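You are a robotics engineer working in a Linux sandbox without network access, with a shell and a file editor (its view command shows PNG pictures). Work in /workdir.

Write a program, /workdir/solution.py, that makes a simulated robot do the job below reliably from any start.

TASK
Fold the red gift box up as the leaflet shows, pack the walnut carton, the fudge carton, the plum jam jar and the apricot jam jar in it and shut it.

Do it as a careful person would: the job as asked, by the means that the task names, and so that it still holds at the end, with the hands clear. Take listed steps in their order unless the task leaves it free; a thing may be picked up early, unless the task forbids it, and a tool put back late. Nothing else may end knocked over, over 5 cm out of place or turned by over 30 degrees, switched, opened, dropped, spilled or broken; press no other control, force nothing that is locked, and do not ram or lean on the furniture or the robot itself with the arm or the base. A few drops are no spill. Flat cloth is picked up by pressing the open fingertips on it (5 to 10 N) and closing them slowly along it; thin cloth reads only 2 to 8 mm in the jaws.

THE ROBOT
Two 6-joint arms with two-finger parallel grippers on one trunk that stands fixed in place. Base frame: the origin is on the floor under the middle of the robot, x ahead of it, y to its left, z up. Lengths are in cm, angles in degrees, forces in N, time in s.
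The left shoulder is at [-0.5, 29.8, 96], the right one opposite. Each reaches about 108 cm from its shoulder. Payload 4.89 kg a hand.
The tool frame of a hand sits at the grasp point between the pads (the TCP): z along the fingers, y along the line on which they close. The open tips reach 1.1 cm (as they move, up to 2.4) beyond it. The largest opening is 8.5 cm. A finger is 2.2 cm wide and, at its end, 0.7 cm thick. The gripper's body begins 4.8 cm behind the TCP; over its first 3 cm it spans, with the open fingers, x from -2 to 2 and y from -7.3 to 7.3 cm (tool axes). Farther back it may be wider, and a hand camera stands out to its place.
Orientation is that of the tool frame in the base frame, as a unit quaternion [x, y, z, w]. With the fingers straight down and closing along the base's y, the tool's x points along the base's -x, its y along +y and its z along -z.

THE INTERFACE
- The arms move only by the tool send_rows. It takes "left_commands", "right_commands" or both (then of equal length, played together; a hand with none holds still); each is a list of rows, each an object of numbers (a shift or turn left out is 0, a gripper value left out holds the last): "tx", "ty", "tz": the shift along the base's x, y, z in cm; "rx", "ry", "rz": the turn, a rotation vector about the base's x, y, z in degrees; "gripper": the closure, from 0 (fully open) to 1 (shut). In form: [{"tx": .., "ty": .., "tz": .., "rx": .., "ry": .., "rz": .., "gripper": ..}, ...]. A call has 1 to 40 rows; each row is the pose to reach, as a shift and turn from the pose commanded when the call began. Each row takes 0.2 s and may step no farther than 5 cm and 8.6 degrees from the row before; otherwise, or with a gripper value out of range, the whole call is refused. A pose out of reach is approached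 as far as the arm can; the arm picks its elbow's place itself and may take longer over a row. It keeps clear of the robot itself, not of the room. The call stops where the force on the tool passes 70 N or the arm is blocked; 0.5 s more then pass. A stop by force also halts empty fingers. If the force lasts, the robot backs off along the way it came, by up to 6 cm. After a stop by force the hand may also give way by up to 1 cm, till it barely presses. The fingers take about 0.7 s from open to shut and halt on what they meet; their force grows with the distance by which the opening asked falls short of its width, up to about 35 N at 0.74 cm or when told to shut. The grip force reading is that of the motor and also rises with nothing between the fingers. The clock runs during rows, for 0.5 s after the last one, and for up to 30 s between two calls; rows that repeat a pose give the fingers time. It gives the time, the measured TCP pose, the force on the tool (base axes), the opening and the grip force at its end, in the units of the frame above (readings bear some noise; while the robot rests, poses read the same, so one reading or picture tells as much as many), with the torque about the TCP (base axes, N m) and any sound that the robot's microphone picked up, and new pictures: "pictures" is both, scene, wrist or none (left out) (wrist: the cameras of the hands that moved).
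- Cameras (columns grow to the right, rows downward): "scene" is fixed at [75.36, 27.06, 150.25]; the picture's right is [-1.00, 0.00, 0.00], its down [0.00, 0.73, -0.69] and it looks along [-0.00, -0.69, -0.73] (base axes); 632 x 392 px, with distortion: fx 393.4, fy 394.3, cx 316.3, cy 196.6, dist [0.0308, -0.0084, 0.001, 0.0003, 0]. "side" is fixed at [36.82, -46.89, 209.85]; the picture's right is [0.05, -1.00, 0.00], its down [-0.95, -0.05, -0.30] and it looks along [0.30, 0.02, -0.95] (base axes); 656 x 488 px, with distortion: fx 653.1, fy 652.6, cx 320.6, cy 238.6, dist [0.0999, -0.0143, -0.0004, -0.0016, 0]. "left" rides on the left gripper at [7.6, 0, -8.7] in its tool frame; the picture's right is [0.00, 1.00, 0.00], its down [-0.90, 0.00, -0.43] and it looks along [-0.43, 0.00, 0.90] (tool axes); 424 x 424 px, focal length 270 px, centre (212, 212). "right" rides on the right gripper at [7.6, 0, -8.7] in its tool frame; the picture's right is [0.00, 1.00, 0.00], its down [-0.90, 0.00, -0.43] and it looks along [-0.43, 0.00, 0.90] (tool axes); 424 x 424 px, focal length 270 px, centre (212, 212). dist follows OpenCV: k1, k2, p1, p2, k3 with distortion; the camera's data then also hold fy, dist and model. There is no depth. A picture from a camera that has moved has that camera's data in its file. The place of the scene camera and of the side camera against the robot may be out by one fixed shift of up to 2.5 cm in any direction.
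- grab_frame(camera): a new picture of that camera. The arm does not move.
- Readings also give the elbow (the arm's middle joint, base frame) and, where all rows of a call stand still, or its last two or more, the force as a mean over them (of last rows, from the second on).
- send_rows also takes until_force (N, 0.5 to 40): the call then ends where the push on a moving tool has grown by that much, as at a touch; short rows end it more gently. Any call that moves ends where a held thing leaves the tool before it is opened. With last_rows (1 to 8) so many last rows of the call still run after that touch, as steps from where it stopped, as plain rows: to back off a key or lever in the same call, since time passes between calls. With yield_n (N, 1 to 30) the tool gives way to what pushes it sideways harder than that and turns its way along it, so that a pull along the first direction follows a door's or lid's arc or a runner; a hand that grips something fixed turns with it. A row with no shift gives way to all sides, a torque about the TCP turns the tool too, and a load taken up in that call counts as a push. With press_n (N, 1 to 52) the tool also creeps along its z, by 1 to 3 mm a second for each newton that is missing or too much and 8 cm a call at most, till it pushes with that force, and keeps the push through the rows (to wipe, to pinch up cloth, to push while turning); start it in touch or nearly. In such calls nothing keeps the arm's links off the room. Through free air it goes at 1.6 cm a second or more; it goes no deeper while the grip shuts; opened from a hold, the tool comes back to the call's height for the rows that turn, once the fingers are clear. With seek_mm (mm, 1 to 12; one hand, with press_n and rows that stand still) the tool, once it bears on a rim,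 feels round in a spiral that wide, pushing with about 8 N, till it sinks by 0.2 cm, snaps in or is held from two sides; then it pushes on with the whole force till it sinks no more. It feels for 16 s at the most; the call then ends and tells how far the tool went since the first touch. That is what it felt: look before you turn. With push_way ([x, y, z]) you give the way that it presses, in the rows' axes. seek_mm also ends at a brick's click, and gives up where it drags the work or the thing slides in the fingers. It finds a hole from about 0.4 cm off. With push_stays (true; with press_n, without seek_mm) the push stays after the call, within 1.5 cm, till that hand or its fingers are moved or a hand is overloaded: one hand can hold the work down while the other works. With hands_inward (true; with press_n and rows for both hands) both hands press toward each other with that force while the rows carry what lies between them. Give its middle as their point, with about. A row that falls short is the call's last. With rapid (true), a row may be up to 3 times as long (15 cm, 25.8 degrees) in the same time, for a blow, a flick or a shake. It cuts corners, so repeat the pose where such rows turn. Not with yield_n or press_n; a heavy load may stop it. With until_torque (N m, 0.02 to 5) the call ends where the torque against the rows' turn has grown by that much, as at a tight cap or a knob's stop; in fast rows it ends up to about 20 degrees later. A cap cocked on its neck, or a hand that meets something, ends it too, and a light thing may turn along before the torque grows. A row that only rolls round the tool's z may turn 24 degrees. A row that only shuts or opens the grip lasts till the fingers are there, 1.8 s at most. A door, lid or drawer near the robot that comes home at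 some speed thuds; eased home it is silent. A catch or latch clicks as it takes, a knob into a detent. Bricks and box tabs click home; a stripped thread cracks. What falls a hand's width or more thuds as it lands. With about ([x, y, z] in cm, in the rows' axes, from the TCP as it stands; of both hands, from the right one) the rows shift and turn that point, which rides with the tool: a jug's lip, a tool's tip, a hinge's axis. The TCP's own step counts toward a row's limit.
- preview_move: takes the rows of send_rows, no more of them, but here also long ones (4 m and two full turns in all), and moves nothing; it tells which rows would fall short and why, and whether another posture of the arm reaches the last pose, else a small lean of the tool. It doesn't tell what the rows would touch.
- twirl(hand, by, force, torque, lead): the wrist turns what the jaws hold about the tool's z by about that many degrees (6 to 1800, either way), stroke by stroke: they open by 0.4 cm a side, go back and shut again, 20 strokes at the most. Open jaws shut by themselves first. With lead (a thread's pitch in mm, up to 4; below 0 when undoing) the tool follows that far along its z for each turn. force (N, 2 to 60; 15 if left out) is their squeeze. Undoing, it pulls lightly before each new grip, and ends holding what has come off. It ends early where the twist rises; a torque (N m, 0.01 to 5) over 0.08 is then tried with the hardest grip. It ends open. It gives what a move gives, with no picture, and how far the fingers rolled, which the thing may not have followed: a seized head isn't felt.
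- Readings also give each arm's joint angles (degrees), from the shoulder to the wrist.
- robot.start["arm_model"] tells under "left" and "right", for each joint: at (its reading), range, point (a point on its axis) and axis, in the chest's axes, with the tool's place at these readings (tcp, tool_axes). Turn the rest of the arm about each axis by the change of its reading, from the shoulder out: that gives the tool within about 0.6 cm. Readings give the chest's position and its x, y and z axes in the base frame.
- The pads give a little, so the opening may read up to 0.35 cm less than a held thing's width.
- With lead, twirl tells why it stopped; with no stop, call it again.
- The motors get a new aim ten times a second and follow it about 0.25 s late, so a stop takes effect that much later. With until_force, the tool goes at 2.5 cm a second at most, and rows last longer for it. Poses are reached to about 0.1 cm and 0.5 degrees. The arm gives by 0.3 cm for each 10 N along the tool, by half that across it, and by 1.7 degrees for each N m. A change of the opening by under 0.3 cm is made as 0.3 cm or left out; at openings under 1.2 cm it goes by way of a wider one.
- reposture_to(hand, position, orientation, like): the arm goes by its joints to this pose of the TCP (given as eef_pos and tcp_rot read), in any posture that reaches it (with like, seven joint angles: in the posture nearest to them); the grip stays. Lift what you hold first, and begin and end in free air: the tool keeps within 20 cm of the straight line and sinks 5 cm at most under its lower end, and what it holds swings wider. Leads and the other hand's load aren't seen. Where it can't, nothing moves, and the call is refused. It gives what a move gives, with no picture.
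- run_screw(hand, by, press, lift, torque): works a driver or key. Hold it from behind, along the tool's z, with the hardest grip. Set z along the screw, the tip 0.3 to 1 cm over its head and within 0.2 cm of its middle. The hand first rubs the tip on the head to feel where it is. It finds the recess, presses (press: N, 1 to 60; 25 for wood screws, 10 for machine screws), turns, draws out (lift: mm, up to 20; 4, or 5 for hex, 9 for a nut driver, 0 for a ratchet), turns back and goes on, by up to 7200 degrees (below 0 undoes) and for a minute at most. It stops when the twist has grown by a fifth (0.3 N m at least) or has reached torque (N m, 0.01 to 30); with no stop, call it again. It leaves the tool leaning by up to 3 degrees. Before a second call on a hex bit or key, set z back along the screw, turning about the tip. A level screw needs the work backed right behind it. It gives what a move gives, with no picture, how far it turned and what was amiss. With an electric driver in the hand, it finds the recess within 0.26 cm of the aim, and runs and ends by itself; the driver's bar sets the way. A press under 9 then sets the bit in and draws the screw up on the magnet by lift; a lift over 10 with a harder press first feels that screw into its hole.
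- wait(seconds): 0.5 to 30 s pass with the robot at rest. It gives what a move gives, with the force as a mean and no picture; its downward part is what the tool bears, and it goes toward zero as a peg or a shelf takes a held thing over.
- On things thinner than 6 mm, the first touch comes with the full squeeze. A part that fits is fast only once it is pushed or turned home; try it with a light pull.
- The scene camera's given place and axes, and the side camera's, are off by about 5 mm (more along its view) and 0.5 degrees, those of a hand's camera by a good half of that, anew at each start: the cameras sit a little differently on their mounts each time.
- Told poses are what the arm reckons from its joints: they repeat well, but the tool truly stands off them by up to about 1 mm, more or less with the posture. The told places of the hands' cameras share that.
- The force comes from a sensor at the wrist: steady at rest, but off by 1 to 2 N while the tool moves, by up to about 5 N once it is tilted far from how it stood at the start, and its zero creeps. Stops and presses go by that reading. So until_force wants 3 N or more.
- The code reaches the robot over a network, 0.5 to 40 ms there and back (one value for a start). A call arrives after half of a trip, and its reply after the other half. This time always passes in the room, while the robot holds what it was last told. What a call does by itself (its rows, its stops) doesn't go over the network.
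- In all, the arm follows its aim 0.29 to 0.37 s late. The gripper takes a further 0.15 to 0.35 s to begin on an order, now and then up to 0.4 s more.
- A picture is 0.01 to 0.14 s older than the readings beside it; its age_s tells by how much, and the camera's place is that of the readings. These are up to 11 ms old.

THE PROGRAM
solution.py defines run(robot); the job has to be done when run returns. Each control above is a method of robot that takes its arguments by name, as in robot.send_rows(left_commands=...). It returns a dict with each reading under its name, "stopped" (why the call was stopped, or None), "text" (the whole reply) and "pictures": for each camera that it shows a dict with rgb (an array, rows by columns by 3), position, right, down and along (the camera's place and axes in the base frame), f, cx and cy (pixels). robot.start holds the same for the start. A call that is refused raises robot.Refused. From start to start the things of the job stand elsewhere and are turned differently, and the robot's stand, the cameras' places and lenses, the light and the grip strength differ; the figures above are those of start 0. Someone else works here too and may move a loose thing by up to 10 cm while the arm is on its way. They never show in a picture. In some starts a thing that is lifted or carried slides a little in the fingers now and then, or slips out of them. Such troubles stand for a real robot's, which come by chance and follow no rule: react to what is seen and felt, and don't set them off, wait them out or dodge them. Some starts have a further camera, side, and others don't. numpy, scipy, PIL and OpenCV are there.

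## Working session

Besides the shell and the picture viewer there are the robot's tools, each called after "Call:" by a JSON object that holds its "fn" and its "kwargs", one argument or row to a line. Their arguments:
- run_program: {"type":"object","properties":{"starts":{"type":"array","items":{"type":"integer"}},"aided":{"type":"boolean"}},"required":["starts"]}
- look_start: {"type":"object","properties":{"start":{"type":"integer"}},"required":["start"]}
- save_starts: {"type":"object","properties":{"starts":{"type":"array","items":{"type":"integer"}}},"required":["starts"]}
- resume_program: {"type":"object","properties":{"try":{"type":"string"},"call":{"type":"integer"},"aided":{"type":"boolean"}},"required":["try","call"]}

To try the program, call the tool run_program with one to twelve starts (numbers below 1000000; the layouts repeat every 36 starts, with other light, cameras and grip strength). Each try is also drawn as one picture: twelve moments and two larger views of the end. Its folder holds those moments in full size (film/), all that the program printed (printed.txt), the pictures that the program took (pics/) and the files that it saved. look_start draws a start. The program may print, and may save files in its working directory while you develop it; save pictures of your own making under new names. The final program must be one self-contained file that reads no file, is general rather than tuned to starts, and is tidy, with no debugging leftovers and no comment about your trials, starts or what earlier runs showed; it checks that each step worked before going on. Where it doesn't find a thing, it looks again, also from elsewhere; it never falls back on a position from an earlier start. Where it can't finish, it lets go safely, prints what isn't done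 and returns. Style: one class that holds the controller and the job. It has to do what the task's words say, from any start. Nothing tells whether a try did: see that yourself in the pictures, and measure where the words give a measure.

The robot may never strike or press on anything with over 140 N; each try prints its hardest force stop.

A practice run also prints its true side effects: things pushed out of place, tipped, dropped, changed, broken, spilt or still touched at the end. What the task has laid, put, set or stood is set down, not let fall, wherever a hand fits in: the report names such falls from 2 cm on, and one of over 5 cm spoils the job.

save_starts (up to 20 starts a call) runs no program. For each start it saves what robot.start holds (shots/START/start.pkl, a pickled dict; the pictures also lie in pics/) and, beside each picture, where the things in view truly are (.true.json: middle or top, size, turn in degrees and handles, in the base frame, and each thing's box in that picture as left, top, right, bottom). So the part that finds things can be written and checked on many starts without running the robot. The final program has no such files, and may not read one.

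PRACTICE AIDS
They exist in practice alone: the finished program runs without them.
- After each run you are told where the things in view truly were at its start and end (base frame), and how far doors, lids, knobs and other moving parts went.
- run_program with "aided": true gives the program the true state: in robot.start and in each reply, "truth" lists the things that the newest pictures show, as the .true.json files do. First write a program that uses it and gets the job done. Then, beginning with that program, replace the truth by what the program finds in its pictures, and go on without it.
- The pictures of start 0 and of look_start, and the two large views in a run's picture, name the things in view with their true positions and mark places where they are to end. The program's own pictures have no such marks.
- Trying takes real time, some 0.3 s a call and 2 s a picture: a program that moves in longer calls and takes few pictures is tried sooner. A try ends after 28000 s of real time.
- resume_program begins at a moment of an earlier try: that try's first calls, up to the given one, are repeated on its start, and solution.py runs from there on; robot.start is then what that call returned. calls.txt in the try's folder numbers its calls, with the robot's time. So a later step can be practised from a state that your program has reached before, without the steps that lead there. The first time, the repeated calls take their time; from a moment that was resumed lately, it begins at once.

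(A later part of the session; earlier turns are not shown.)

```bash
cd /workdir; cat src/c_vision.py
```

```text
    # ------------------------------------------------------------ model of the box

    def placements(self, box):
        """Rotation and shift that take each panel from the flat blank to the base frame."""
        placed = {'bottom': (turn(Z, box['yaw']), vec(box['x'], box['y'], TABLE + HALF))}
        for name in FLAPS:
            parent, crease, (du, dv), _ = PANELS[name]
            axes, shift = placed[parent]
            fold, pivot = turn(vec(dv, -du, 0), box[name]), vec(*crease, 0)
            placed[name] = axes @ fold, shift + axes @ (pivot - fold @ pivot)
        return placed

    def on_panel(self, name, u, v, angles):
        """A point of a panel and the panel's axes, with some creases at other angles."""
        axes, shift = self.placements({**self.box, **angles})[name]
        return shift + axes @ vec(u, v, 0), axes

    def box_axes(self):
        return turn(Z, self.box['yaw'])

    def at(self, u, v, w):
        return vec(self.box['x'], self.box['y'], TABLE) + self.box_axes() @ vec(u, v, w)

    # ------------------------------------------------------------ pictures

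    def make_view(self, hand, picture):
        """A wrist picture, balanced on its grey parts and split into red, dark and the rest."""
        rgb = np.asarray(picture['rgb'], np.float32)
        high, low = rgb.max(2), rgb.min(2)
        grey = (high - low < 0.25 * high) & (low > 70) & (high < 245)
        if grey.sum() > 500:
            cast = np.median(rgb[grey] / rgb[grey].mean(1, keepdims=True), 0)
            rgb = rgb / cast.astype(np.float32)
        soft = cv2.GaussianBlur(rgb, (0, 0), 0.8)
        hue, saturation, value = cv2.split(cv2.cvtColor(soft, cv2.COLOR_RGB2HSV))
        saturation[saturation * value < 12] = 0
        red = (saturation > 0.33) & ((hue < 13) | (hue > 340))
        return dict(
            hand=hand, hue=hue, saturation=saturation, red=red, blind=(value < 45) & ~red,
            redness=soft[..., 0] - np.maximum(soft[..., 1], soft[..., 2]),
            position=vec(*picture['position']), f=picture['f'], centre=vec(picture['cx'], picture['cy']) - 0.5,
            axes=np.column_stack([picture['right'], picture['down'], picture['along']]))

    def look(self, sights):
        """Takes the hands' cameras to {hand: (place, point to look at, roll)} and returns their views."""
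        targets = {}
        for hand, (eye, target, roll) in sights.items():
            axes = tool_axes(vec(*target) - eye, turn(Z, roll) @ Y) @ turn(Z, 90) @ CAMERA_AXES.T
            targets[hand] = (eye - axes @ CAMERA_AT, axes, OPEN)
            self.rise(hand, 22)
        self.reach(targets)
        return [self.snap(hand) for hand in sights]

    def snap(self, hand):
        return self.make_view(hand, self.robot.grab_frame(camera=hand)['pictures'][hand])

    def camera(self, view, mounts=None):
        """Place and axes of a view's camera, corrected for how it sits on its mount."""
        mount = (mounts or self.mounts)[view['hand']]
        return view['position'] + view['axes'] @ mount[:3], view['axes'] @ cv2.Rodrigues(np.radians(mount[3:]))[0]

    def project(self, view, points, mounts=None):
        position, axes = self.camera(view, mounts)
        local = (points - position) @ axes
        return view['centre'] + view['f'] * local[..., :2] / np.maximum(local[..., 2:], 1.0)

    def unproject(self, view, pixels, height):
        """Where the rays through some pixels meet a level plane over the table."""
        position, axes = self.camera(view)
        flat = (np.atleast_2d(pixels) - view['centre']) / view['f']
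        rays = np.column_stack([flat, np.ones(len(flat))]) @ axes.T
        return position + rays * (TABLE + height - position[2]) / np.minimum(rays[:, 2:], -0.05)

    # ------------------------------------------------------------ finding the box

    def silhouette(self, view, placed, scale=1.0):
        mask = np.zeros([int(n * scale) for n in view['red'].shape], np.uint8)
        outlines = [shift + np.array(PANELS[name][3]) @ axes[:, :2].T for name, (axes, shift) in placed.items()]
        pixels = (self.project(view, np.vstack(outlines)) + 0.5) * scale - 0.5
        for corners in np.split(pixels, np.cumsum([len(o) for o in outlines])[:-1]):
            cv2.fillConvexPoly(mask, np.round(corners * 8).astype(np.int32), 1, shift=3)
        return mask

    def mismatch(self, views, box):
        """Share of the seen area where the model and the red in the pictures disagree."""
        placed, wrong, total = self.placements(box), 0, 1
        for view in views:
            model = self.silhouette(view, placed, 0.5).astype(bool)
            red, seen = view['red'][::2, ::2], ~view['blind'][::2, ::2]
            wrong += np.count_nonzero((model ^ red) & seen)
            total += np.count_nonzero(red)
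        return wrong / total

    def rough_place(self, views, box):
        """Slides and turns the model till it covers the red best."""
        best = self.mismatch(views, box)
        for step in (4, 2, 1, 0.5):
            for _ in range(8):
                trials = [{**box, key: box[key] + sign * step * (3 if key == 'yaw' else 1)}
                          for key in PLACE for sign in (1, -1)]
                scores = [self.mismatch(views, trial) for trial in trials]
                if min(scores) >= best:
                    break
                best, box = min(scores), trials[int(np.argmin(scores))]
        return box

    def rough_angles(self, views, box, flaps):
        """Tries each flap over its whole range; without clear evidence it keeps its angle."""
        for name in flaps:
            angles = [box[name]] + list(range(0, 105, 8))
            scores = [self.mismatch(views, {**box, name: a}) + 2e-5 * abs(a - box[name]) for a in angles]
            box = {**box, name: angles[int(np.argmin(scores))]}
        return box

    def edge_points(self, view, box, reach):
        """Points on the model's outline with their normals, the red edges found there, and how many show."""
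        placed = self.placements(box)
        eye, mask = self.camera(view)[0], self.silhouette(view, placed)
        names, points, tangents = [], [], []
        for name, (axes, shift) in placed.items():
            corners = np.column_stack([PANELS[name][3], np.zeros(len(PANELS[name][3]))])
            local_eye = (eye - shift) @ axes
            for a, b in zip(corners, np.roll(corners, -1, 0)):
                outward = np.cross(b - a, Z)
                outward *= np.sign(outward @ (a - corners.mean(0)))
                face = np.sign(local_eye[2]) * (-1 if outward @ (local_eye - a) > 0 else 1)
                count = int(np.linalg.norm(b - a) / 0.6)
                for k in range(1, count):
                    names.append(name)
                    points.append(a + (b - a) * k / count + Z * face * HALF)
                    tangents.append(unit(b - a))
        names, points = np.array(names), np.array(points)
        pixels = self.project(view, self.carry_points(placed, names, points))
        along = self.project(view, self.carry_points(placed, names, points + 0.1 * np.array(tangents))) - pixels
        normals = along[:, ::-1] * (1, -1) / (np.linalg.norm(along, axis=1, keepdims=True) + 1e-9)

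        def sample(image, offsets):
            grid = (pixels[:, None] + normals[:, None] * np.asarray(offsets)[:, None]).astype(np.float32)
            return cv2.remap(image.astype(np.float32), grid[..., 0], grid[..., 1], cv2.INTER_LINEAR,
                             borderMode=cv2.BORDER_CONSTANT, borderValue=math.nan)

        normals *= np.where(sample(mask, [3]) > 0.5, -1, 1)
        usable = (sample(mask, [-3.5])[:, 0] > 0.5) & (sample(mask, [2, 3.5, 5]).max(1) < 0.5)
        showing = np.count_nonzero(usable & (sample(view['blind'], [-3, 3]).max(1) < 0.5))
        offsets = np.arange(-reach - 2.5, reach + 2.6, 0.5)
        redness, red, blind = (sample(view[key], offsets) for key in ('redness', 'red', 'blind'))
        drop = np.nan_to_num(redness[:, 3:-7] - redness[:, 7:-3])
        valid = (red[:, :-10] > 0.5) & (red[:, 10:] < 0.5) & (blind[:, 10:] < 0.5)
        best = np.argmax(valid * drop / (1 + (offsets[5:-5] / reach) ** 2), 1)
        rows = np.arange(len(best))
        usable &= valid[rows, best] & (drop[rows, best] > 8)
        inside, outside = redness[rows, best], redness[rows, best + 10]
        window = redness[rows[:, None], best[:, None] + np.arange(11)]
        share = np.clip((window - outside[:, None]) / np.maximum(inside - outside, 1)[:, None], 0, 1)
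        found = offsets[best] + 0.5 * (share.sum(1) - 0.5)
        usable &= np.isfinite(found)
        return names[usable], points[usable], normals[usable], (pixels + normals * found[:, None])[usable], showing

    def carry_points(self, placed, names, points):
        carried = np.empty_like(points)
        for name, (axes, shift) in placed.items():
            chosen = names == name
            carried[chosen] = shift + points[chosen] @ axes.T
        return carried

    def fine_fit(self, views, box, flaps, calibrate=False):
        """Fits place, crease angles and, if asked, the cameras' mounts to the red edges.

        Also gives the share of the outline that agrees, in the view where it is least."""
        keys = PLACE + list(flaps)
        hands = HANDS if calibrate else ()
        prior = np.concatenate([[box[key] for key in keys]] + [np.zeros(6) for _ in hands])
        slack = np.concatenate([[5, 5, 15], np.full(len(flaps), 4.0)] + [[0.1] * 3 + [0.1] * 3 for _ in hands])
        state = np.concatenate([prior[:len(keys)]] + [self.mounts[hand] for hand in hands])

        def unpack(x):
            return {**box, **dict(zip(keys, x))}, {**self.mounts, **dict(zip(hands, x[len(keys):].reshape(-1, 6)))}

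        def errors(x):
            trial, mounts = unpack(x)
            placed = self.placements(trial)
            return np.concatenate([
                ((self.project(view, self.carry_points(placed, names, points), mounts) - found) * normals).sum(1)
                for view, (names, points, normals, found, _) in zip(views, edges)])

        for reach, tolerance in ((12, 4), (8, 2), (5, 1), (3, 0.6), (3, 0.6)):
            edges = [self.edge_points(view, unpack(state)[0], reach) for view in views]
            for _ in range(2):
                error = errors(state)
                slope = np.column_stack([(errors(state + 0.01 * e) - error) / 0.01 for e in np.eye(len(state))])
                weighted = slope.T / (1 + (error / tolerance) ** 2)
                state = state - np.linalg.solve(weighted @ slope + np.diag(slack ** -2.0),
                                                weighted @ error + (state - prior) / slack ** 2)
            self.mounts = unpack(state)[1]
        close = np.split(np.abs(errors(state)) < 1.2, np.cumsum([len(edge[0]) for edge in edges])[:-1])
        return unpack(state)[0], min((hits.sum() + 1) / (edge[4] + 10) for hits, edge in zip(close, edges))

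    def first_guess(self, views):
        """The flat blank, from the middle of the largest red patch and a sweep through all turns."""
        patches = []
        for view in views:
            count, labels, stats, middles = cv2.connectedComponentsWithStats(view['red'].astype(np.uint8))
            patches += [(stats[k, cv2.CC_STAT_AREA], self.unproject(view, middles[k], 0)[0]) for k in range(1, count)]
        if not patches:
            return None
        middle = max(patches, key=lambda patch: patch[0])[1]
        guesses = []
        for yaw in range(-180, 180, 30):
            x, y = middle[:2] - 5 * heading(yaw)
            guesses.append(self.rough_place(views, dict.fromkeys(FLAPS, 0.0) | dict(x=x, y=y, yaw=yaw)))
        return min(guesses, key=lambda guess: self.mismatch(views, guess))

    def survey(self):
        """Finds the blank and the goods, and how the two cameras sit on their mounts."""
        for lift in (0, 3, 6):
            self.stand_by(RIGHT)
            views = self.look({LEFT: (vec(66, -8, 113 + lift), (82, -26, TABLE), 0)})
            self.stand_by(LEFT)
            for eye, target, roll in SURVEY:
                views += self.look({RIGHT: (vec(*eye) + lift * Z, target, roll)})
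            self.mounts = {hand: np.zeros(6) for hand in HANDS}
            guess = self.first_guess(views[-1:]) or self.first_guess(views)
            if guess:
                self.box, agreement = self.fine_fit(views, self.rough_place(views, guess), [], calibrate=True)
                if agreement > 0.65:
                    for name in GOODS:
                        if not self.spot(name, views[1:]):
                            self.search(name)
                    return
        raise RuntimeError('the flat box is not to be seen')

    def inspect(self, expected=None, hands=HANDS, eye=(-6, 20, 38)):
        """Looks at the box and brings its model up to date; expected holds the flaps that were worked on."""
        expected = expected or {}
        for attempt, offset in enumerate((vec(0, 0, 0), vec(-4, 2, 4), vec(3, -2, 6))):
            middle = self.at(0, 0, 0)
            views = self.look({hand: (middle + (eye + offset) * (1, SIDE[hand], 1),
                                      middle + vec(6, 0.15 * eye[1] * SIDE[hand], 0), 0) for hand in hands})
            box = {**self.box, **expected}
            for flaps in (expected, FLAPS if attempt else expected):
                box = self.rough_place(views, self.rough_angles(views, box, flaps))
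            box, agreement = self.fine_fit(views, box, FLAPS)
            if agreement > 0.55:
                self.box = box
                return views
        raise RuntimeError('the box does not look as it should')

    # ------------------------------------------------------------ finding the goods

    def find_in_view(self, view, name, floor=0.0):
        """Fits a carton's or jar's shape to each patch of its colour: [(misfit, (x, y, yaw))], best first."""
        hues, least, size, lower = GOODS[name]
        patch = ((view['saturation'] > least) & (view['hue'] > hues[0]) & (view['hue'] < hues[1])).astype(np.uint8)
        patch = cv2.medianBlur(cv2.morphologyEx(patch, cv2.MORPH_CLOSE, np.ones((3, 3), np.uint8)), 3)
        ways = np.array([heading(a) for a in range(0, 360, 15)])
        ring = ways if 'jar' in name else np.array([(1, 1), (1, -1), (-1, -1), (-1, 1)])
        shape = np.array([(*(p * size[:2] / 2), floor + h) for p in ring for h in (lower, size[2])])
        fits = []
        for contour in cv2.findContours(patch, cv2.RETR_EXTERNAL, cv2.CHAIN_APPROX_NONE)[0]:
            pixels = contour[:, 0].astype(float)
            if cv2.contourArea(cv2.convexHull(contour)) < 150 or pixels.min() < 2 or pixels.max() > len(patch) - 3:
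                continue
            support = (pixels @ ways.T).max(0)

            def errors(x):
                corners = self.project(view, shape @ turn(Z, x[2]).T + vec(x[0], x[1], TABLE))
                return np.append((corners @ ways.T).max(0) + x[3] - support, 2 * x[3])

            x, y, _ = self.unproject(view, pixels.mean(0), floor + (lower + size[2]) / 2)[0]
            fit = min((least_squares(errors, [x, y, yaw, 0], max_nfev=15) for yaw in (-60, 0, 60)), key=lambda f: f.cost)
            x, y, yaw, _ = fit.x
            misfit = np.sqrt(np.mean(fit.fun ** 2)) * np.linalg.norm(vec(x, y, TABLE) - view['position']) / view['f']
            if 'jar' in name or self.shows_label(view, vec(x, y, TABLE + floor + size[2])):
                fits.append((misfit, vec(x, y, (yaw + 90) % 180 - 90 if 'carton' in name else 0)))
        return sorted(fits, key=lambda fit: fit[0])

    def shows_label(self, view, top):
        column, row = np.round(self.project(view, top)).astype(int)
        patch = np.s_[max(row - 4, 0):row + 5, max(column - 4, 0):column + 5]
        return np.count_nonzero((view['saturation'][patch] < 0.3) & ~view['blind'][patch]) > 50

    def spot(self, name, views, floor=0.0):
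        """Notes where one of the goods lies if a view shows it."""
        fits = [fit for view in views for fit in self.find_in_view(view, name, floor) if fit[0] < 0.32]
        if fits:
            self.goods[name] = min(fits, key=lambda fit: fit[0])[1]
        return bool(fits)

    def search(self, name):
        """Looks for one of the goods round the place where it was last seen, then all over the table."""
        sights = list(SURVEY) + [((60, -62, 112), (76, -70, TABLE), 0), ((66, -8, 112), (78, 0, TABLE), 20)]
        if name in self.goods:
            sights.sort(key=lambda sight: np.linalg.norm(self.goods[name][:2] - sight[1][:2]))
        for eye, target, roll in sights:
            if self.spot(name, self.look({RIGHT: (vec(*eye), target, roll)})):
                return
        raise RuntimeError(f'the {name} is not to be seen')
```

```bash
cd /workdir; cat src/d_job.py
```

```text
    # ------------------------------------------------------------ trying and checking

    def ensure(self, what, action, done, tries=4):
        """Repeats an action till its check holds; after trouble it lets go and looks at the box anew."""
        trouble = 'the check failed'
        for _ in range(tries):
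            try:
                action()
            except RuntimeError as error:
                trouble = error
                self.let_go()
                self.inspect(dict(self.angles()))
            if done():
                return
        raise RuntimeError(f'could not {what}: {trouble}')

    def angles(self):
        return {name: self.box[name] for name in FLAPS}

    def let_go(self):
        """Opens both hands a little and takes them up and apart."""
        self.carrying = False
        for hand in sorted(HANDS, key=lambda h: -self.pose(h)[0][2]):
            self.aims[hand] = self.pose(hand)
            try:
                self.grip(hand, min(self.gap(hand) + 1.5, OPEN))
                self.lift_off(hand, 28)
                self.stand_by(hand)
            except RuntimeError:
                continue

    # ------------------------------------------------------------ moving the goods

    def grasp_pose(self, name, place, lean, floor=0.0):
        """The tool at goods that lie at (x, y, yaw), leaning about the line on which the jaws close."""
        axes = turn(Z, place[2]) @ turn(Y, -lean) @ DOWN
        tips = vec(*place[:2], TABLE + floor + (0.9 if 'carton' in name else 2.8))
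        return tips - tip_length(4.3) * axes[:, 2], axes

    def least_lean(self, name):
        """How far the right hand has to lean to reach one of the goods."""
        place = self.goods[name]
        if 'jar' in name:
            place[2] = math.degrees(math.atan2(place[1] + 42, place[0])) if place[1] > -42 else 0
        for lean in (20, 27, 34, 41):
            position, axes = self.grasp_pose(name, place + (1, 0, 0), lean)
            if self.can_reach(RIGHT, (position + 12 * Z, axes), (position, axes)):
                return lean
        raise RuntimeError(f'the {name} is out of reach')

    def holds(self, name):
        return abs(self.gap(RIGHT) - GOODS[name][2][1]) < 0.45

    def pick(self, name, height):
        """Looks at one of the goods from close by, takes it and returns the tool's lean."""
        for _ in range(6):
            lean, before = self.least_lean(name), self.goods[name].copy()
            position, axes = self.grasp_pose(name, before, lean)
            self.travel(RIGHT, position + 8 * Z - 3 * axes[:, 2], axes, OPEN, height)
            if not self.spot(name, [self.snap(RIGHT)]):
                self.search(name)
                continue
            if np.linalg.norm(self.goods[name][:2] - before[:2]) > 1.5:
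                continue
            if 'jar' in name:
                self.goods[name][2] = before[2]
            position, axes = self.grasp_pose(name, self.goods[name], lean)
            self.reach({RIGHT: (position + 3.5 * Z, axes, 7.2)})
            if not self.move(RIGHT, (position,), until_force=6):
                self.grip(RIGHT, SHUT)
                if self.holds(name):
                    self.carrying = True
                    return lean
            self.grip(RIGHT, 7.2)
        raise RuntimeError(f'the {name} could not be gripped')

    def headroom(self, name, start, end):
        """How high a load has to be carried to clear the other goods between two places."""
        way = [start[:2] + (end[:2] - start[:2]) * k for k in np.linspace(0, 1, 30)]
        return 1.2 + max([GOODS[other][2][2] for other, place in self.goods.items()
                          if other != name and np.linalg.norm(way - place[:2], axis=1).min() < 8] + [CARD])

    def carry(self, name, *way):
        self.move(RIGHT, *way, STILL, step=2.5, twist=6.0)
        if not self.holds(name):
            raise RuntimeError(f'the {name} slipped out of the fingers')

    def set_down(self, name, position, gap):
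        """Lowers the load till it stands, and lets go of it."""
        self.carrying = False
        self.move(RIGHT, (position - 0.6 * Z,), until_force=4, step=0.4)
        if not self.holds(name):
            raise RuntimeError(f'the {name} slipped out of the fingers')
        self.grip(RIGHT, gap)
        self.lift_off(RIGHT, 10)

    def put_aside(self, name):
        lean = self.pick(name, 14)
        start = self.goods[name]
        others = [place[:2] for other, place in self.goods.items() if other != name]
        free = [spot for spot in SHELF if all(np.linalg.norm(spot - place) > 8.4 for place in others)]
        spot = min(free, key=lambda s: self.headroom(name, start, s))
        lift = self.headroom(name, start, spot) * Z
        position, axes = self.grasp_pose(name, vec(*spot, 0), lean)
        self.carry(name, (self.aims[RIGHT][0] + lift,), (position + lift, axes), (position + 1.2 * Z,))
        self.set_down(name, position, 7.2)
        self.goods[name] = vec(*spot, 0)

    def in_the_way(self, name):
        x, y, _ = self.goods[name]
        return y > -66 and (x < 81 or y > -47.5)

    def clear_work_place(self):
        for name in reversed(GOODS):
            if self.in_the_way(name):
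                self.ensure(f'put the {name} aside', lambda: self.put_aside(name), lambda: not self.in_the_way(name))

    # ------------------------------------------------------------ creasing the blank

    def off_place(self):
        return math.hypot(self.box['x'] - WORK_PLACE['x'], self.box['y'] - WORK_PLACE['y'])

    def slide_blank(self):
        """Draws the blank toward the work place under the open fingertips, which slip a little on it."""
        shift = vec(WORK_PLACE['x'] + 4.5 - self.box['x'], WORK_PLACE['y'] - 1 - self.box['y'], 0)
        stroke = shift * min(1.25, 9 / np.linalg.norm(shift))
        start = self.at(1, 0, CARD + tip_length(OPEN) + 0.4) - stroke * 0.15
        self.travel(RIGHT, start, self.box_axes() @ DOWN, OPEN)
        self.press_down(RIGHT, 8, rows=5)
        self.move(RIGHT, (self.aims[RIGHT][0] + stroke,), step=0.8, press_n=8, push_way=[0, 0, -1])
        self.lift_off(RIGHT)
        self.box.update(x=self.box['x'] + 0.8 * stroke[0], y=self.box['y'] + 0.8 * stroke[1])
        self.inspect(hands=[RIGHT], eye=(-6, 6, 40))

    def hold(self, hand, u, v, tilt=25, gap=4.3, force=42):
        """Presses the blank on the table, the hand leaning to its own side, and keeps the push."""
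        axes = self.box_axes() @ turn(X, -tilt * SIDE[hand]) @ turn(Z, -90 * SIDE[hand]) @ DOWN
        tips = self.at(u, v * SIDE[hand], CARD + 0.4 + FINGER * math.sin(math.radians(tilt)))
        self.travel(hand, tips - tip_length(gap) * axes[:, 2], axes, gap, 19)
        self.press_down(hand, force, push_stays=True)

    def pry(self, hand, flap, u, v, radius, end, dwell=0):
        """Lifts a flat flap by the friction of a finger's side on its edge, then pushes it on from below."""
        outward = self.box_axes() @ vec(*PANELS[flap][2], 0)
        edge = self.at(u, v, TIP)
        self.travel(hand, edge + (FINGER + 0.5) * outward, tool_axes(-Z, np.cross(outward, Z)), SHUT)
        flat = bool(self.box[flap] < 8)
        if flat and not self.bear_on(hand, -outward, 14, 1.6):
            raise RuntimeError(f'the edge of the {flap} was not felt')
        start = self.aims[hand][0] if flat else edge + (FINGER - 0.2) * outward

        def arc(angle, bite):
            along, up = (radius - bite) * heading(angle)
            return start + (along - radius) * outward + up * Z

        lift = [(4, 0.06), (10, 0.15), (17, 0.25), (24, 0.3), (30, 0.3), (30, 0.3), (30, -0.8), (12, -0.8), (1, -0.8)]
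        push = [(1, -0.8), (1, 0.1), (1, 0.1), (8, 0.2), (16, 0.25), (24, 0.3), (32, 0.3)]
        way = [arc(*point) for point in lift * flat + push]
        way += list(np.linspace(way[-1], arc(end, 0.3 if end < 60 else 1.2), 2 if end < 60 else 5)[1:])
        self.move(hand, *[(point,) for point in way])
        if dwell:
            self.dwell(dwell)
        self.move(hand, (way[-1] + (1.5 if end < 60 else 4.5) * outward,))
        self.lift_off(hand)

    def lift_front_wall(self):
        self.hold(LEFT, 3, 3.5, tilt=45)
        self.pry(RIGHT, 'front wall', -12.7, 3.5, 6.55, 102, dwell=1)
        self.lift_off(LEFT)
        self.inspect({'front wall': 55})

    def front_pinch(self, angle, v):
        tips, panel = self.on_panel('front wall', -10.0, v, {'front wall': angle})
        axes = tool_axes(panel[:, 0], -panel[:, 2])
        return tips - TIP * axes[:, 2], axes

    def take_front_wall(self, v):
        """Pinches the front wall with the right hand and stands it up."""
        now = max(self.box['front wall'], 45)
        position, axes = self.front_pinch(now, v)
        self.travel(RIGHT, position - 4 * axes[:, 2], axes, 4.3, 18)
        self.move(RIGHT, (position,), STILL)
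        self.grip(RIGHT, SHUT)
        if not 0.12 < self.gap(RIGHT) < 0.7:
            raise RuntimeError('the front wall is not between the fingers')
        self.move(RIGHT, *[self.front_pinch(a, v) for a in np.linspace(now, 88, 5)[1:]])

    def square_up(self):
        """Takes the blank to the work place by its front wall and sets that crease."""
        self.stand_by(LEFT)
        self.take_front_wall(-3)
        self.box.update(WORK_PLACE)
        self.move(RIGHT, self.front_pinch(90, -3), step=1.5, twist=3.0)
        self.move(RIGHT, *[self.front_pinch(a, -3) for a in (97, 105)])
        self.dwell(7)
        self.move(RIGHT, *[self.front_pinch(a, -3) for a in (90, 80, 70, 60)])
        self.grip(RIGHT, 3.4)
        self.back_off(RIGHT, 4)
        self.inspect({'front wall': 60})

    def lift_inner_wall(self, hand):
        self.hold(OTHER[hand], 0.5, 3.5)
        self.pry(hand, f'{hand} inner wall', 0, 23.45 * SIDE[hand], 6.33, 45)
        self.lift_off(OTHER[hand])
        self.inspect({f'{hand} inner wall': 15})

    def fold_back_ear(self, hand):
        self.hold(OTHER[hand], 8.6, 3, tilt=30)
        self.pry(hand, f'{hand} back ear', 8.6, 15.15 * SIDE[hand], 5.65, 102, dwell=6)
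        self.lift_off(OTHER[hand])
        self.inspect({f'{hand} back ear': 62})

    def fold_front_ear(self, hand):
        """Sweeps a fingertip from outside round the ear, which stands off the table with the front wall."""
        self.hold(OTHER[hand], 1, 3.5)
        way = [self.at(u, v * SIDE[hand], 3.6 + TIP)
               for u, v in ((-12.5, 13.5), (-7, 13.5), (-4.5, 12.5), (-3.5, 11), (-3.5, 10.1), (-3.5, 14))]
        self.travel(hand, way[0], self.box_axes() @ turn(Z, -45 * SIDE[hand]) @ DOWN, SHUT)
        self.move(hand, *[(point,) for point in way[1:-1]], step=1.5)
        self.dwell(6)
        self.move(hand, (way[-1],))
        self.lift_off(hand)
        self.lift_off(OTHER[hand])
        self.inspect({f'{hand} front ear': 59})

    def draw_back_wall(self, hand, angles, gap, lean, inset=0.0):
        """Draws the back wall up with a fingertip that sweeps along the upper edge of its ear."""
        way = []
        for angle in np.linspace(*angles, int((angles[1] - angles[0]) / 8)):
            forward, up = heading(np.interp(angle, [60, 110], [0, lean]))
            fingers, closing = vec(up, 0, -forward), vec(forward, 0, up)
            u, w = vec(6.15, HALF) + 6.55 * heading(angle)
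            v = (10.75 - np.interp(angle, [65, 105], [0, inset])) * SIDE[hand]
            place = vec(u, v, w) - tip_length(gap) * fingers + (-gap / 2 if gap else 0.47) * closing
            way.append((self.at(*place), self.box_axes() @ tool_axes(fingers, closing * SIDE[hand])))
        self.travel(hand, *way[0], gap, 16)
        self.move(hand, *way[1:])

    def crease_back_wall(self):
        self.hold(LEFT, -1.5, 2, gap=0.8, force=40)
        self.draw_back_wall(RIGHT, (8 + min(self.box['back wall'], 35), 112), SHUT, 20)
        self.dwell(8)
        self.move(RIGHT, (self.aims[RIGHT][0] + vec(-1, -1, 4),))
        self.move(RIGHT, (self.aims[RIGHT][0] + vec(-2, -6, 6),))
        self.lift_off(LEFT, 19)
        self.inspect({'back wall': 38})

    def side_pose(self, hand, slope, tips, gap, u=0.0):
        """The tool pointing inward and down across a side wall; tips is (outward, up)."""
        axes = self.box_axes() @ turn(X, -SIDE[hand] * (90 - slope)) @ DOWN
        return self.at(u, tips[0] * SIDE[hand], tips[1]) - tip_length(gap) * axes[:, 2], axes, gap

    def side_wall_point(self, outer, rim, inner, depth):
        """(outward, up) of a point on the inner wall, given the three creases of a side."""
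        return vec(9.8, HALF) + 6.63 * heading(outer) + 0.69 * heading(outer + rim) + depth * heading(outer + rim + inner)

    def crease_outer_wall(self, hand):
        """Gets a finger under the lifted inner wall, takes it loosely and leads the whole side upright."""
        def scoop(v, w):
            return self.side_pose(hand, 45, vec(v, w) + 2.15 * heading(135), 4.3)

        def lead(angle, gap=1.3):
            tips = self.side_wall_point(angle, 7, 17, 3) + 0.6 * heading(angle + 100)
            return self.side_pose(hand, np.interp(angle, [23, 100], [45, 100]), tips, gap)

        self.hold(OTHER[hand], -1.2, 2.5, tilt=25 if hand == RIGHT else 12, gap=0.8, force=40)
        now = self.box[f'{hand} outer wall']
        if now < 8:
            now = 23
            tips = self.side_wall_point(now, 5, 17, 3)
            self.travel(hand, *scoop(24, 0.55))
            self.move(hand, scoop(22, 0.55), scoop(21.2, 1.5), self.side_pose(hand, 45, tips, 4.3), step=1.5)
        else:
            position, axes, gap = lead(now, 4.3)
            self.travel(hand, position - 5 * axes[:, 2], axes, gap, 22)
            self.move(hand, (position,), step=1.5)
        self.move(hand, (None, None, 1.3), STILL, STILL)
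        self.move(hand, *[lead(a) for a in np.linspace(now + 7, 99, 8)])
        self.dwell(9)
        self.move(hand, lead(85), lead(72), lead(60), (None, None, 3.0))
        self.back_off(hand, 5)
        self.rise(hand, 20)
        self.lift_off(OTHER[hand], 20)
        self.inspect({f'{hand} outer wall': 53})

    def crease(self, flap, least, action, *args):
        self.ensure(f'crease the {flap}', lambda: action(*args), lambda: self.box[flap] > least)

    def crease_blank(self):
        """Brings the blank to the work place and bends each crease, so that the walls go up together."""
        if self.off_place() > 7:
            self.ensure('draw the blank closer', self.slide_blank, lambda: self.off_place() < 7, 6)
        self.crease('front wall', 35, self.lift_front_wall)
        self.ensure('square up the blank', self.square_up, lambda: self.off_place() < 1.5 and self.box['front wall'] > 52)
        for hand in HANDS:
            self.crease(f'{hand} inner wall', 9, self.lift_inner_wall, hand)
            self.crease(f'{hand} back ear', 52, self.fold_back_ear, hand)
            self.crease(f'{hand} front ear', 50, self.fold_front_ear, hand)
        self.crease('back wall', 28, self.crease_back_wall)
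        for hand in (RIGHT, LEFT):
            self.crease(f'{hand} outer wall', 46, self.crease_outer_wall, hand)

    # ------------------------------------------------------------ making the tray

    def stand_walls_up(self):
        """Stands front and back wall up; the left hand ends pressing on their two left ears."""
        self.take_front_wall(-5.5)
        self.draw_back_wall(LEFT, (self.box['back wall'] + 7, 116), 7.0, 0, inset=1.25)
        self.press_down(LEFT, 20, push_stays=True)
        self.grip(RIGHT, 2.5)
        self.rise(RIGHT, 20)

    def book_pose(self, hand, outer, rim, inner, depth):
        """The jaws astride a side wall's rim, one tip on the outer wall and one on the inner."""
        inside = self.side_wall_point(outer, rim, inner, depth) + HALF * heading(outer + rim + inner - 90)
        outside = vec(9.8, HALF) + 5.2 * heading(outer) + HALF * heading(outer - 90)
        across = inside - outside
        slope, gap = math.degrees(math.atan2(across[1], across[0])) % 360 - 90, np.linalg.norm(across)
        if slope < 25:
            slope, gap = 25, 5.3
        elif slope > 90:
            slope, gap = 90, -across[0]
        return self.side_pose(hand, slope, inside - gap / 2 * heading(slope + 90), gap, u=1.5)

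    def roll_side(self, hand):
        """Shuts a side wall over its ears like a book, then presses the rim till the tabs click."""
        way = [self.book_pose(hand, *creases) for creases in (
            (30, 3, 18, 4.0), (50, 5, 20, 4.5), (65, 15, 28, 5.2), (72, 22, 34, 5.5), (78, 30, 40, 5.6),
            (84, 35, 48, 5.6), (88, 40, 55, 5.6), (90, 47, 61, 5.6), (91, 54, 68, 5.6), (91, 61, 75, 5.6),
            (91, 68, 82, 5.5), (91, 74, 90, 5.3), (91, 78, 96, 5.0))]
        position, axes, gap = way[0]
        self.travel(hand, position + self.box_axes() @ Y * 4 * SIDE[hand], axes, gap, 18)
        self.heard = ''
        self.move(hand, *way, step=1.0, twist=5.0)
        axes = self.box_axes() @ turn(Y, -35) @ DOWN
        self.move(hand, (self.at(1.5, 9.47 * SIDE[hand], 3.4) - TIP * axes[:, 2], axes), (None, None, SHUT), STILL)
        self.press_down(hand, 50, rows=14)
        if self.heard.count('click') < 2:
            raise RuntimeError(f'the tabs of the {hand} wall did not click')
        self.box.update({f'{hand} {part}': 90 for part in ('front ear', 'back ear', 'outer wall', 'rim', 'inner wall')})

    def make_tray(self):
        self.stand_walls_up()
        self.box.update({'front wall': 89, 'back wall': 88, 'left front ear': 86, 'left back ear': 86})
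        self.roll_side(RIGHT)
        self.lift_off(LEFT, 20)
        self.inspect({'left outer wall': 43}, [LEFT])
        self.roll_side(LEFT)
        for hand in HANDS:
            self.grip(hand, 2.1)
            self.lift_off(hand, 20)
        self.inspect({'front wall': 90, 'back wall': 90}, eye=(-12, 20, 40))
        if any(abs(self.box[wall] - 90) > 8 for wall in ('front wall', 'back wall', 'left outer wall', 'right outer wall')):
            raise RuntimeError('the walls do not stand upright')

    # ------------------------------------------------------------ packing

    def in_box(self, name):
        """(u, v) of one of the goods."""
        return (self.box_axes().T @ (vec(*self.goods[name][:2], TABLE) - self.at(0, 0, 0)))[:2]

    def put_in(self, name, u, v):
        """Sets one of the goods down in the box; a carton is then pushed to its wall, where the hand has no room."""
        if self.least_lean(name) > 20:
            self.put_aside(name)
        gate = self.at(-2, -24, 0)
        self.travel(RIGHT, gate + 16 * Z, self.box_axes() @ turn(Y, -20) @ DOWN, OPEN, 22)
        lean = self.pick(name, 14)
        lift = self.headroom(name, self.goods[name], gate) * Z
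        outside, axes = self.grasp_pose(name, vec(*gate[:2], self.box['yaw']), lean)
        drop = np.clip(v, -2.3, 2.3)
        inside, _ = self.grasp_pose(name, vec(*self.at(u, drop, 0)[:2], self.box['yaw']), lean, CARD)
        self.carry(name, (self.aims[RIGHT][0] + lift,), (outside + lift, axes))
        self.carry(name, (outside + 9 * Z,), (inside + 9 * Z,), (inside + 2.5 * Z,))
        self.set_down(name, inside, GOODS[name][2][1] + 0.9)
        if drop != v:
            def tips(across, w):
                return (self.at(u, across * np.sign(v), w) - TIP * axes[:, 2], axes, SHUT)
            self.move(RIGHT, tips(-1.2, 6), STILL, tips(-1.2, 1.3), tips(abs(v) - 3.1, 1.3), tips(1, 1.3), step=1.5)
        self.move(RIGHT, (self.at(-5, 0, 16),))
        views = self.inspect(hands=[RIGHT], eye=(-7, 0, 34))
        for packed in [*self.packed, name]:
            if not self.spot(packed, views, CARD):
                raise RuntimeError(f'the {packed} is not seen in the box')

    def is_packed(self, name):
        u, v = self.in_box(name)
        return abs(u) < 4 and abs(v) < 6.2

    def pack(self):
        self.stand_by(LEFT)
        for name, (u, v) in zip(GOODS, ((0.4, 5.2), (0.4, -5.2), (2.8, 0), (-2.0, 0))):
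            self.ensure(f'pack the {name}', lambda: self.put_in(name, u, v), lambda: self.is_packed(name))
            self.packed.append(name)

    # ------------------------------------------------------------ shutting

    def crease_tuck(self):
        """Bends the tuck flap forward with the end of the shut fingers on its upper edge."""
        def on_edge(angle, sink=0.0):
            axes = self.box_axes() @ turn(Y, -0.24 * angle) @ DOWN
            return self.on_panel('tuck', 30.7, -3, {'tuck': angle})[0] - (TIP - sink) * axes[:, 2], axes

        now = self.box['tuck']
        position, axes = on_edge(now)
        self.travel(RIGHT, position + Z, axes, SHUT, 29)
        if not self.move(RIGHT, (position - 0.6 * Z,), until_force=3, step=0.4):
            raise RuntimeError('the edge of the tuck flap was not felt')
        self.move(RIGHT, *[on_edge(now + a, sink) for a, sink in ((8, 0.25), (16, 0.25), (24, 0.2), (32, 0.1))], step=0.6)
        self.move(RIGHT, *[on_edge(a) for a in np.linspace(min(now + 40, 104), 104, 9)])
        self.dwell(7)
        self.move(RIGHT, on_edge(90), on_edge(75), on_edge(60), on_edge(60, -4))
        self.inspect({'tuck': 61}, eye=(-12, 20, 40))

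    def wing_pose(self, hand, wing, lid, back=0.0):
        """The tool at a wing's front corner, slanted so that it passes under the tuck flap."""
        tips, panel = self.on_panel(f'{hand} wing', 20.0, 12.2 * SIDE[hand], {f'{hand} wing': wing, 'lid': lid})
        axes = tool_axes(-panel @ vec(*heading(33 * SIDE[hand]), 0), -SIDE[hand] * panel[:, 2])
        return tips - (TIP + back) * axes[:, 2], axes

    def start_wings(self):
        """Folds both wings in and lowers the lid by them till they are between the side walls."""
        lid, wings = self.box['lid'], {hand: self.box[f'{hand} wing'] for hand in HANDS}
        for hand in HANDS:
            self.travel(hand, *self.wing_pose(hand, wings[hand], lid, 5), 4.3, 28)
        self.play({hand: [self.wing_pose(hand, wings[hand], lid), STILL] for hand in HANDS})
        self.play({hand: [(None, None, SHUT)] for hand in HANDS})
        if not all(0.12 < self.gap(hand) < 0.7 for hand in HANDS):
            raise RuntimeError('a wing is not between the fingers')
        self.play({hand: [self.wing_pose(hand, a, lid) for a in np.linspace(wings[hand], 96, 13)] for hand in HANDS})
        if self.play({hand: [self.wing_pose(hand, 96, a) for a in np.linspace(lid, 48, 13)] for hand in HANDS},
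                     until_force=15):
            raise RuntimeError('the wings caught on the side walls')
        self.dwell(7)
        self.play({hand: [(None, None, 1.7), self.wing_pose(hand, 96, 48, 4)] for hand in HANDS})
        for hand in HANDS:
            position, axes = self.aims[hand]
            aside = self.box_axes() @ Y * SIDE[hand]
            steeper = turn(self.box_axes() @ Y, 12) @ axes
            self.move(hand, (position + 3 * aside,), (position + 9 * aside + Z, steeper), (position + 12 * aside + 12 * Z,))
        self.box.update({'lid': 48, 'left wing': 88, 'right wing': 88})
        self.inspect({'lid': 48}, eye=(-12, 20, 40))

    def lid_pose(self, lid, tuck, depth=4.0, lean=None, gap=None):
        """The jaws astride the lid's front crease, one tip on the lid and one on the tuck flap."""
        crease = vec(6.15, 6.55 + HALF) + 12 * heading(lid + 90)
        upper = crease - 2.5 * heading(lid + 90) + HALF * heading(lid)
        lower = crease + depth * heading(lid + tuck + 90) + HALF * heading(lid + tuck)
        if lean is None:
            lean, gap = math.degrees(math.atan2(*(upper - lower)[::-1])), np.linalg.norm(upper - lower)
        forward, up = heading(lean)
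        axes = self.box_axes() @ tool_axes(vec(up, 0, -forward), -vec(forward, 0, up))
        u, w = upper - gap / 2 * heading(lean)
        return self.at(u, -3, w) - tip_length(gap) * axes[:, 2], axes, gap

    def shut_lid(self):
        """The left hand holds the box by its rim; the right one curls the tuck flap in and presses the lid home."""
        axes = self.box_axes() @ turn(X, -20) @ turn(Z, -90) @ DOWN
        self.travel(LEFT, self.at(-3.5, 13, 12) - TIP * axes[:, 2], axes, SHUT, 22)
        self.reach({LEFT: (self.at(-3.5, 10.4, 7.1) - TIP * axes[:, 2], axes)}, step=2.0)
        self.press_down(LEFT, 30, rows=8, push_stays=True)
        self.travel(RIGHT, *self.lid_pose(25, 60, lean=0, gap=8.4), 27)
        for way, twist in (
                ([self.lid_pose(a, 60, lean=0, gap=8.4) for a in (30, 40, 50)], 8.0),
                ([self.lid_pose(50 + k, a) for k, a in enumerate((55, 65, 75, 85, 95, 102, 108))], 4.0),
                ([self.lid_pose(60, 108), self.lid_pose(64, 108, 3.6), self.lid_pose(68, 106, 3.0)], 3.0),
                ([self.lid_pose(a, 90, lean=20, gap=g) for a, g in ((68, 6), (68, 7), (75, 7), (82, 7), (89, 7))], 4.0)):
            if self.move(RIGHT, *way, twist=twist, until_force=18):
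                raise RuntimeError('the lid caught on the way')
        self.dwell(8)
        self.rise(RIGHT, 18)
        self.lift_off(LEFT, 18)
        self.box.update(tuck=92)
        self.inspect({'lid': 88}, eye=(-12, 20, 40))

    def shut(self):
        self.crease('tuck', 48, self.crease_tuck)
        self.ensure('fold the wings in', self.start_wings, lambda: self.box['lid'] > 36)
        self.ensure('shut the lid', self.shut_lid, lambda: self.box['lid'] + self.box['back wall'] > 173)

    # ------------------------------------------------------------ the job

    def run(self):
        steps = [
            ('finding the things', self.survey),
            ('clearing the work place', self.clear_work_place),
            ('creasing the box', self.crease_blank),
            ('folding the box up', self.make_tray),
            ('packing', self.pack),
            ('shutting the box', self.shut),
        ]
        for index, (_, step) in enumerate(steps):
            try:
                step()
            except (RuntimeError, self.robot.Refused) as error:
                self.let_go()
                print(f'Stopped: {error}. Not done: {", ".join(name for name, _ in steps[index:])}.')
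                return
        for hand in HANDS:
            self.stand_by(hand)
        print('The gift box is folded, packed and shut.')


def run(robot):
    GiftBoxPacker(robot).run()
```

```bash
cd /workdir; cat src/z_debug.py tools/build.py tools/lg.sh tools/off.py tools/t4.py tools/t1.py; ls runs 2>/dev/null | tail -20; ls tools
```

```text
import pickle, sys, time, traceback
np.set_printoptions(suppress=True, precision=2, linewidth=200)
_AB = lambda n: 'lid' if n == 'lid' else ''.join(w[0] for w in n.replace('wall top', 'rim').replace('lid wing', 'wing').replace('tuck flap','tuck').split())


class Spy:
    def __init__(s, r):
        s._r = r; s.start = r.start; s.Refused = r.Refused; s.n = 0; s.t = 0; s.truth = {}; s.fresh = {}; s.f = open('log.txt', 'w')
    def log(s, *a):
        print(f'#{s.n} {s.t:.0f}s', *a, file=s.f, flush=True)
    def __getattr__(s, n):
        def f(**k):
            o = getattr(s._r, n)(**k); s.n += 1; s.t = o.get('time', s.t)
            for t in o.get('truth', []) or []:
                s.truth[t['name']] = s.fresh[t['name']] = t
            if n in ('send_rows', 'wait'):
                ex = [l for l in o['text'].split('\n') if l.strip() and not re.match(r'(stops so far|time|left_|right_|chest|left joints|right joints|stopped)', l)]
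                hs = [h for h in HANDS if h + '_commands' in k]
                opt = {a: b for a, b in k.items() if 'commands' not in a and a != 'push_way'}
                s.log('  .', opt or '', *[f"{h[0]}[{len(k[h+'_commands'])}] {vec(*o[h+'_eef_pos'])} F{vec(*o[h+'_contact_force']).round(1)} g{o[h+'_finger_gap']}" for h in hs],
                      *[f"({h[0]}F{vec(*o[h+'_contact_force']).round(0)})" for h in HANDS if h not in hs and np.linalg.norm(o[h+'_contact_force']) > 8],
                      'STOP ' + o['stopped'][:90] if o['stopped'] else '', *['TEXT ' + l[:200] for l in ex])
            return o
        return f


def _wrap(name):
    inner = getattr(GiftBoxPacker, name)
    def f(self, *a, **k):
        r = self.robot
        if name not in ('inspect', 'spot', 'fine_fit'):
            r.log('>', name, *[x for x in a if isinstance(x, (str, int, float))])
            r.states[r.n] = pickle.dumps({x: getattr(self, x) for x in vars(self) if x not in ('robot', 'reply', 'aims')}); pickle.dump(r.states, open('states.pkl', 'wb'))
        if name == 'inspect': r.fresh = {}
        try:
            o = inner(self, *a, **k)
        except RuntimeError as e:
            if not getattr(e, 'told', 0):
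                r.log('!!', name, e); print(f'#{r.n} !!', name, *[x for x in a if isinstance(x, str)], e); e.told = 1
            raise
        if name == 'fine_fit': r.agree = o[1]; r.fit = o[0]
        if name in ('inspect', 'survey'):
            T = {_AB(n[13:]): t['now'] for n, t in r.fresh.items() if n.startswith('red') and 'now' in t}; b = r.fresh.get('red gift box')
            r.log('SEE', f'{r.agree:.2f}', vec(*[self.box[x] for x in PLACE]), (b['centre'][:2], b['yaw'] + 90) if b else '',
                  *[f"{_AB(n)}={self.box[n]:.0f}" + (f"/{T[_AB(n)]:.0f}" if _AB(n) in T else '') for n in FLAPS if abs(self.box[n]) > 3 or abs(T.get(_AB(n), 0)) > 3])
            if name == 'survey': r.log('mounts', self.mounts)
        if name == 'spot':
            t = r.truth.get(a[0]); r.log('SPOT', a[0], o and self.goods[a[0]], (t['centre'], (t['yaw'] + 180) % 180 - 90, t['tilt']) if t else '')
        return o
    setattr(GiftBoxPacker, name, f)


for _n in ('survey inspect spot fine_fit search put_aside pick slide_blank lift_front_wall square_up lift_inner_wall fold_back_ear fold_front_ear '
           'crease_back_wall crease_outer_wall stand_walls_up roll_side put_in crease_tuck start_wings shut_lid let_go '
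           'clear_work_place crease_blank make_tray pack shut').split() + list(globals().get('EXTRA', [])):
    if hasattr(GiftBoxPacker, _n): _wrap(_n)


def run(robot):
    r = Spy(robot); r.states = {}
    g = GiftBoxPacker(r)
    if 'RESUME' in globals():
        r.n = RESUME['call']; vars(g).update(pickle.loads(RESUME['state'])); exec(RESUME['code'], {**globals(), 'g': g, 'r': r})
    else:
        g.run()
"""build.py [final] | build.py resume RUN CALL 'code'"""
import sys,pickle,py_compile
S=lambda n:open(f'/workdir/src/{n}.py').read()
src=''.join(S(n) for n in('a_head','b_motion','c_vision','d_job'))
if sys.argv[1:2]==['resume']:
    st=pickle.load(open(f'/workdir/runs/{sys.argv[2]}/states.pkl','rb')); c=int(sys.argv[3])
    src+=f"\nRESUME={dict(call=c,state=st[max(k for k in st if k<=c)],code=sys.argv[4])!r}\n"
if sys.argv[1:2]!=['final']: src+=S('z_debug')
open('/workdir/solution.py','w').write(src); py_compile.compile('/workdir/solution.py',doraise=True)
#!/bin/bash
# short log of a run
cd /workdir; for r in "$@"; do echo "== $r"; grep -v '   \. ' runs/$r/log.txt | cut -c1-230; done
import sys,glob,json,time,re,cv2,numpy as np
np.set_printoptions(suppress=True,precision=2,linewidth=200)
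src=open('/workdir/src/a_head.py').read()+open('/workdir/src/c_vision.py').read()
exec(compile(src,'vis','exec'))
def pic(p):
    c=json.load(open(p[:-4]+'.json')); c['rgb']=cv2.imread(p)[:,:,::-1].copy(); return c
def new():
    g=GiftBoxPacker.__new__(GiftBoxPacker); g.mounts={h:np.zeros(6) for h in HANDS}; return g
def views(g,files):
    out=[]
    for p in files:
        v=g.make_view('left' if 'left' in p else 'right',pic(p)); v['file']=p; out.append(v)
    return out
def overlay(g,v,box,k=2):
    im=cv2.resize(cv2.imread(v['file']),None,fx=k,fy=k,interpolation=cv2.INTER_CUBIC)
    for n,(A,t) in g.placements(box).items():
        q=(g.project(v,t+np.array(PANELS[n][3])@A[:,:2].T)+.5)*k-.5
        cv2.polylines(im,[np.round(q*8).astype(np.int32)],True,(255,255,0),1,cv2.LINE_AA,3)
    for f in g.edge_points(v,box,3)[3]: cv2.circle(im,tuple(np.round(((f+.5)*k-.5)).astype(int).tolist()),1,(0,255,0),-1)
    return im
def truth(s):
    T={}
    for f in glob.glob(f'/workdir/shots/{s%36}/pics/*.true.json'):
        for t in json.load(open(f))['things']: T[t['name']]=t
    return T
from off import *
from mont import mont
import pickle
st=pickle.load(open('/workdir/runs/039_start3/states.pkl','rb')); g=new(); g.mounts=pickle.loads(st[383])['mounts']
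tiles=[]
for f,name,c,fl in (('039_start3/pics/456_right','walnut carton',(69,-18.3),.27),('039_start3/pics/549_right','fudge carton',(69,-28.6),.27),('039_start3/pics/466_right','walnut carton',(69,-18.3),.27),
   ('032_start0/pics/308_right','walnut carton',(70,-18),.27),('032_start0/pics/308_right','plum jam jar',(72,-23.5),.27),('032_start0/pics/308_right','apricot jam jar',(67.6,-23.5),.27),('032_start0/pics/308_right','fudge carton',(70,-29),.27),('039_start3/pics/441_right','walnut carton',(65,-69),0)):
    v=views(g,[f'/workdir/runs/{f}.png'])[0]; p=g.project(v,vec(*c,76)).astype(int); im=cv2.imread(v['file'])
    sl=np.s_[max(p[1]-64,0):p[1]+64,max(p[0]-64,0):p[0]+64]
    h=GOODS[name][0]; m=((v['saturation']>0.05)&(v['hue']>h[0])&(v['hue']<h[1]))
    m2=m&(v['saturation']>GOODS[name][1])
    tiles+=[cv2.resize(im[sl],(256,256),interpolation=cv2.INTER_CUBIC),cv2.resize(np.dstack([m*255,m2*255,m2*255]).astype(np.uint8)[sl],(256,256),interpolation=0)]
    print(name,np.percentile(v['hue'][sl][m[sl]],[5,50,95]),np.percentile(v['saturation'][sl][m[sl]],[5,25,50,95]),[(round(float(a),2),b) for a,b in g.find_in_view(v,name,fl)][:2])
mont(tiles,'/workdir/view/a.png',6,None,['']*len(tiles))
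from off import *
import collections
res=collections.defaultdict(list)
for s in (3,19,27,44,52,85):
    g=new(); vs=views(g,sorted(glob.glob(f'/workdir/runs/035_start{s}/pics/*_right.png'))[1:]); t0=time.time()
    b=g.first_guess(vs[-1:]); t1=time.time(); b=g.rough_place(vs,b); b,n=g.fine_fit(vs,b,[],True); T=truth(s); tb=T['red gift box']
    ax=T.get('red gift box front wall',{}).get('axis')
    print(s,vec(b['x'],b['y'],b['yaw']),tb['centre'],tb['yaw']+90,n,round(g.mismatch(vs,b),3),g.mounts['right'],f'{t1-t0:.1f} {time.time()-t1:.1f}s')
    for v in vs:
        names,pts,nor,found=g.edge_points(v,b,3); pl=g.placements(b)
        e=((found-g.project(v,g.carry_points(pl,names,pts)))*nor).sum(1)/6.3
        for nm,p,x in zip(names,pts,e):
            C=np.array(PANELS[nm][3]); d=[abs(np.linalg.norm(p[:2]-a)+np.linalg.norm(p[:2]-c)-np.linalg.norm(a-c)) for a,c in zip(C,np.roll(C,-1,0))]
            k=int(np.argmin(d)); res[(str(nm),tuple(C[k].tolist()),tuple(C[(k+1)%len(C)].tolist()))].append(x)
    for name in GOODS:
        out=[]
        for v in vs:
            f=g.find_in_view(v,name)
            tt=vec(*T[name]['centre'][:2],(T[name]['yaw']+180)%180-90)
            out.append('-' if not f else f"{f[0][0]:.2f}{(f[0][1]-tt)[:2 if 'jar' in name else 3]}"+(f'({f[1][0]:.2f})' if len(f)>1 else ''))
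        print('   ',name[:6],*out)
for k,v in res.items():
    if len(v)>20: print(k,len(v),f'{np.median(v):.2f} {np.std(v):.2f}')
026_start0
027_start0
028_start0
029_start0
030_start0
031_start0
032_start0
033_start0
034_start0
035_start19
035_start27
035_start3
035_start44
035_start52
035_start85
036_start3
037_start3
038_start3
039_start3
040_start3
build.py
geo.py
kin.py
lg.sh
mk.sh
mont.py
off.py
rect.py
sn.sh
summ.py
t1.py
t2.py
t3.py
t4.py
```

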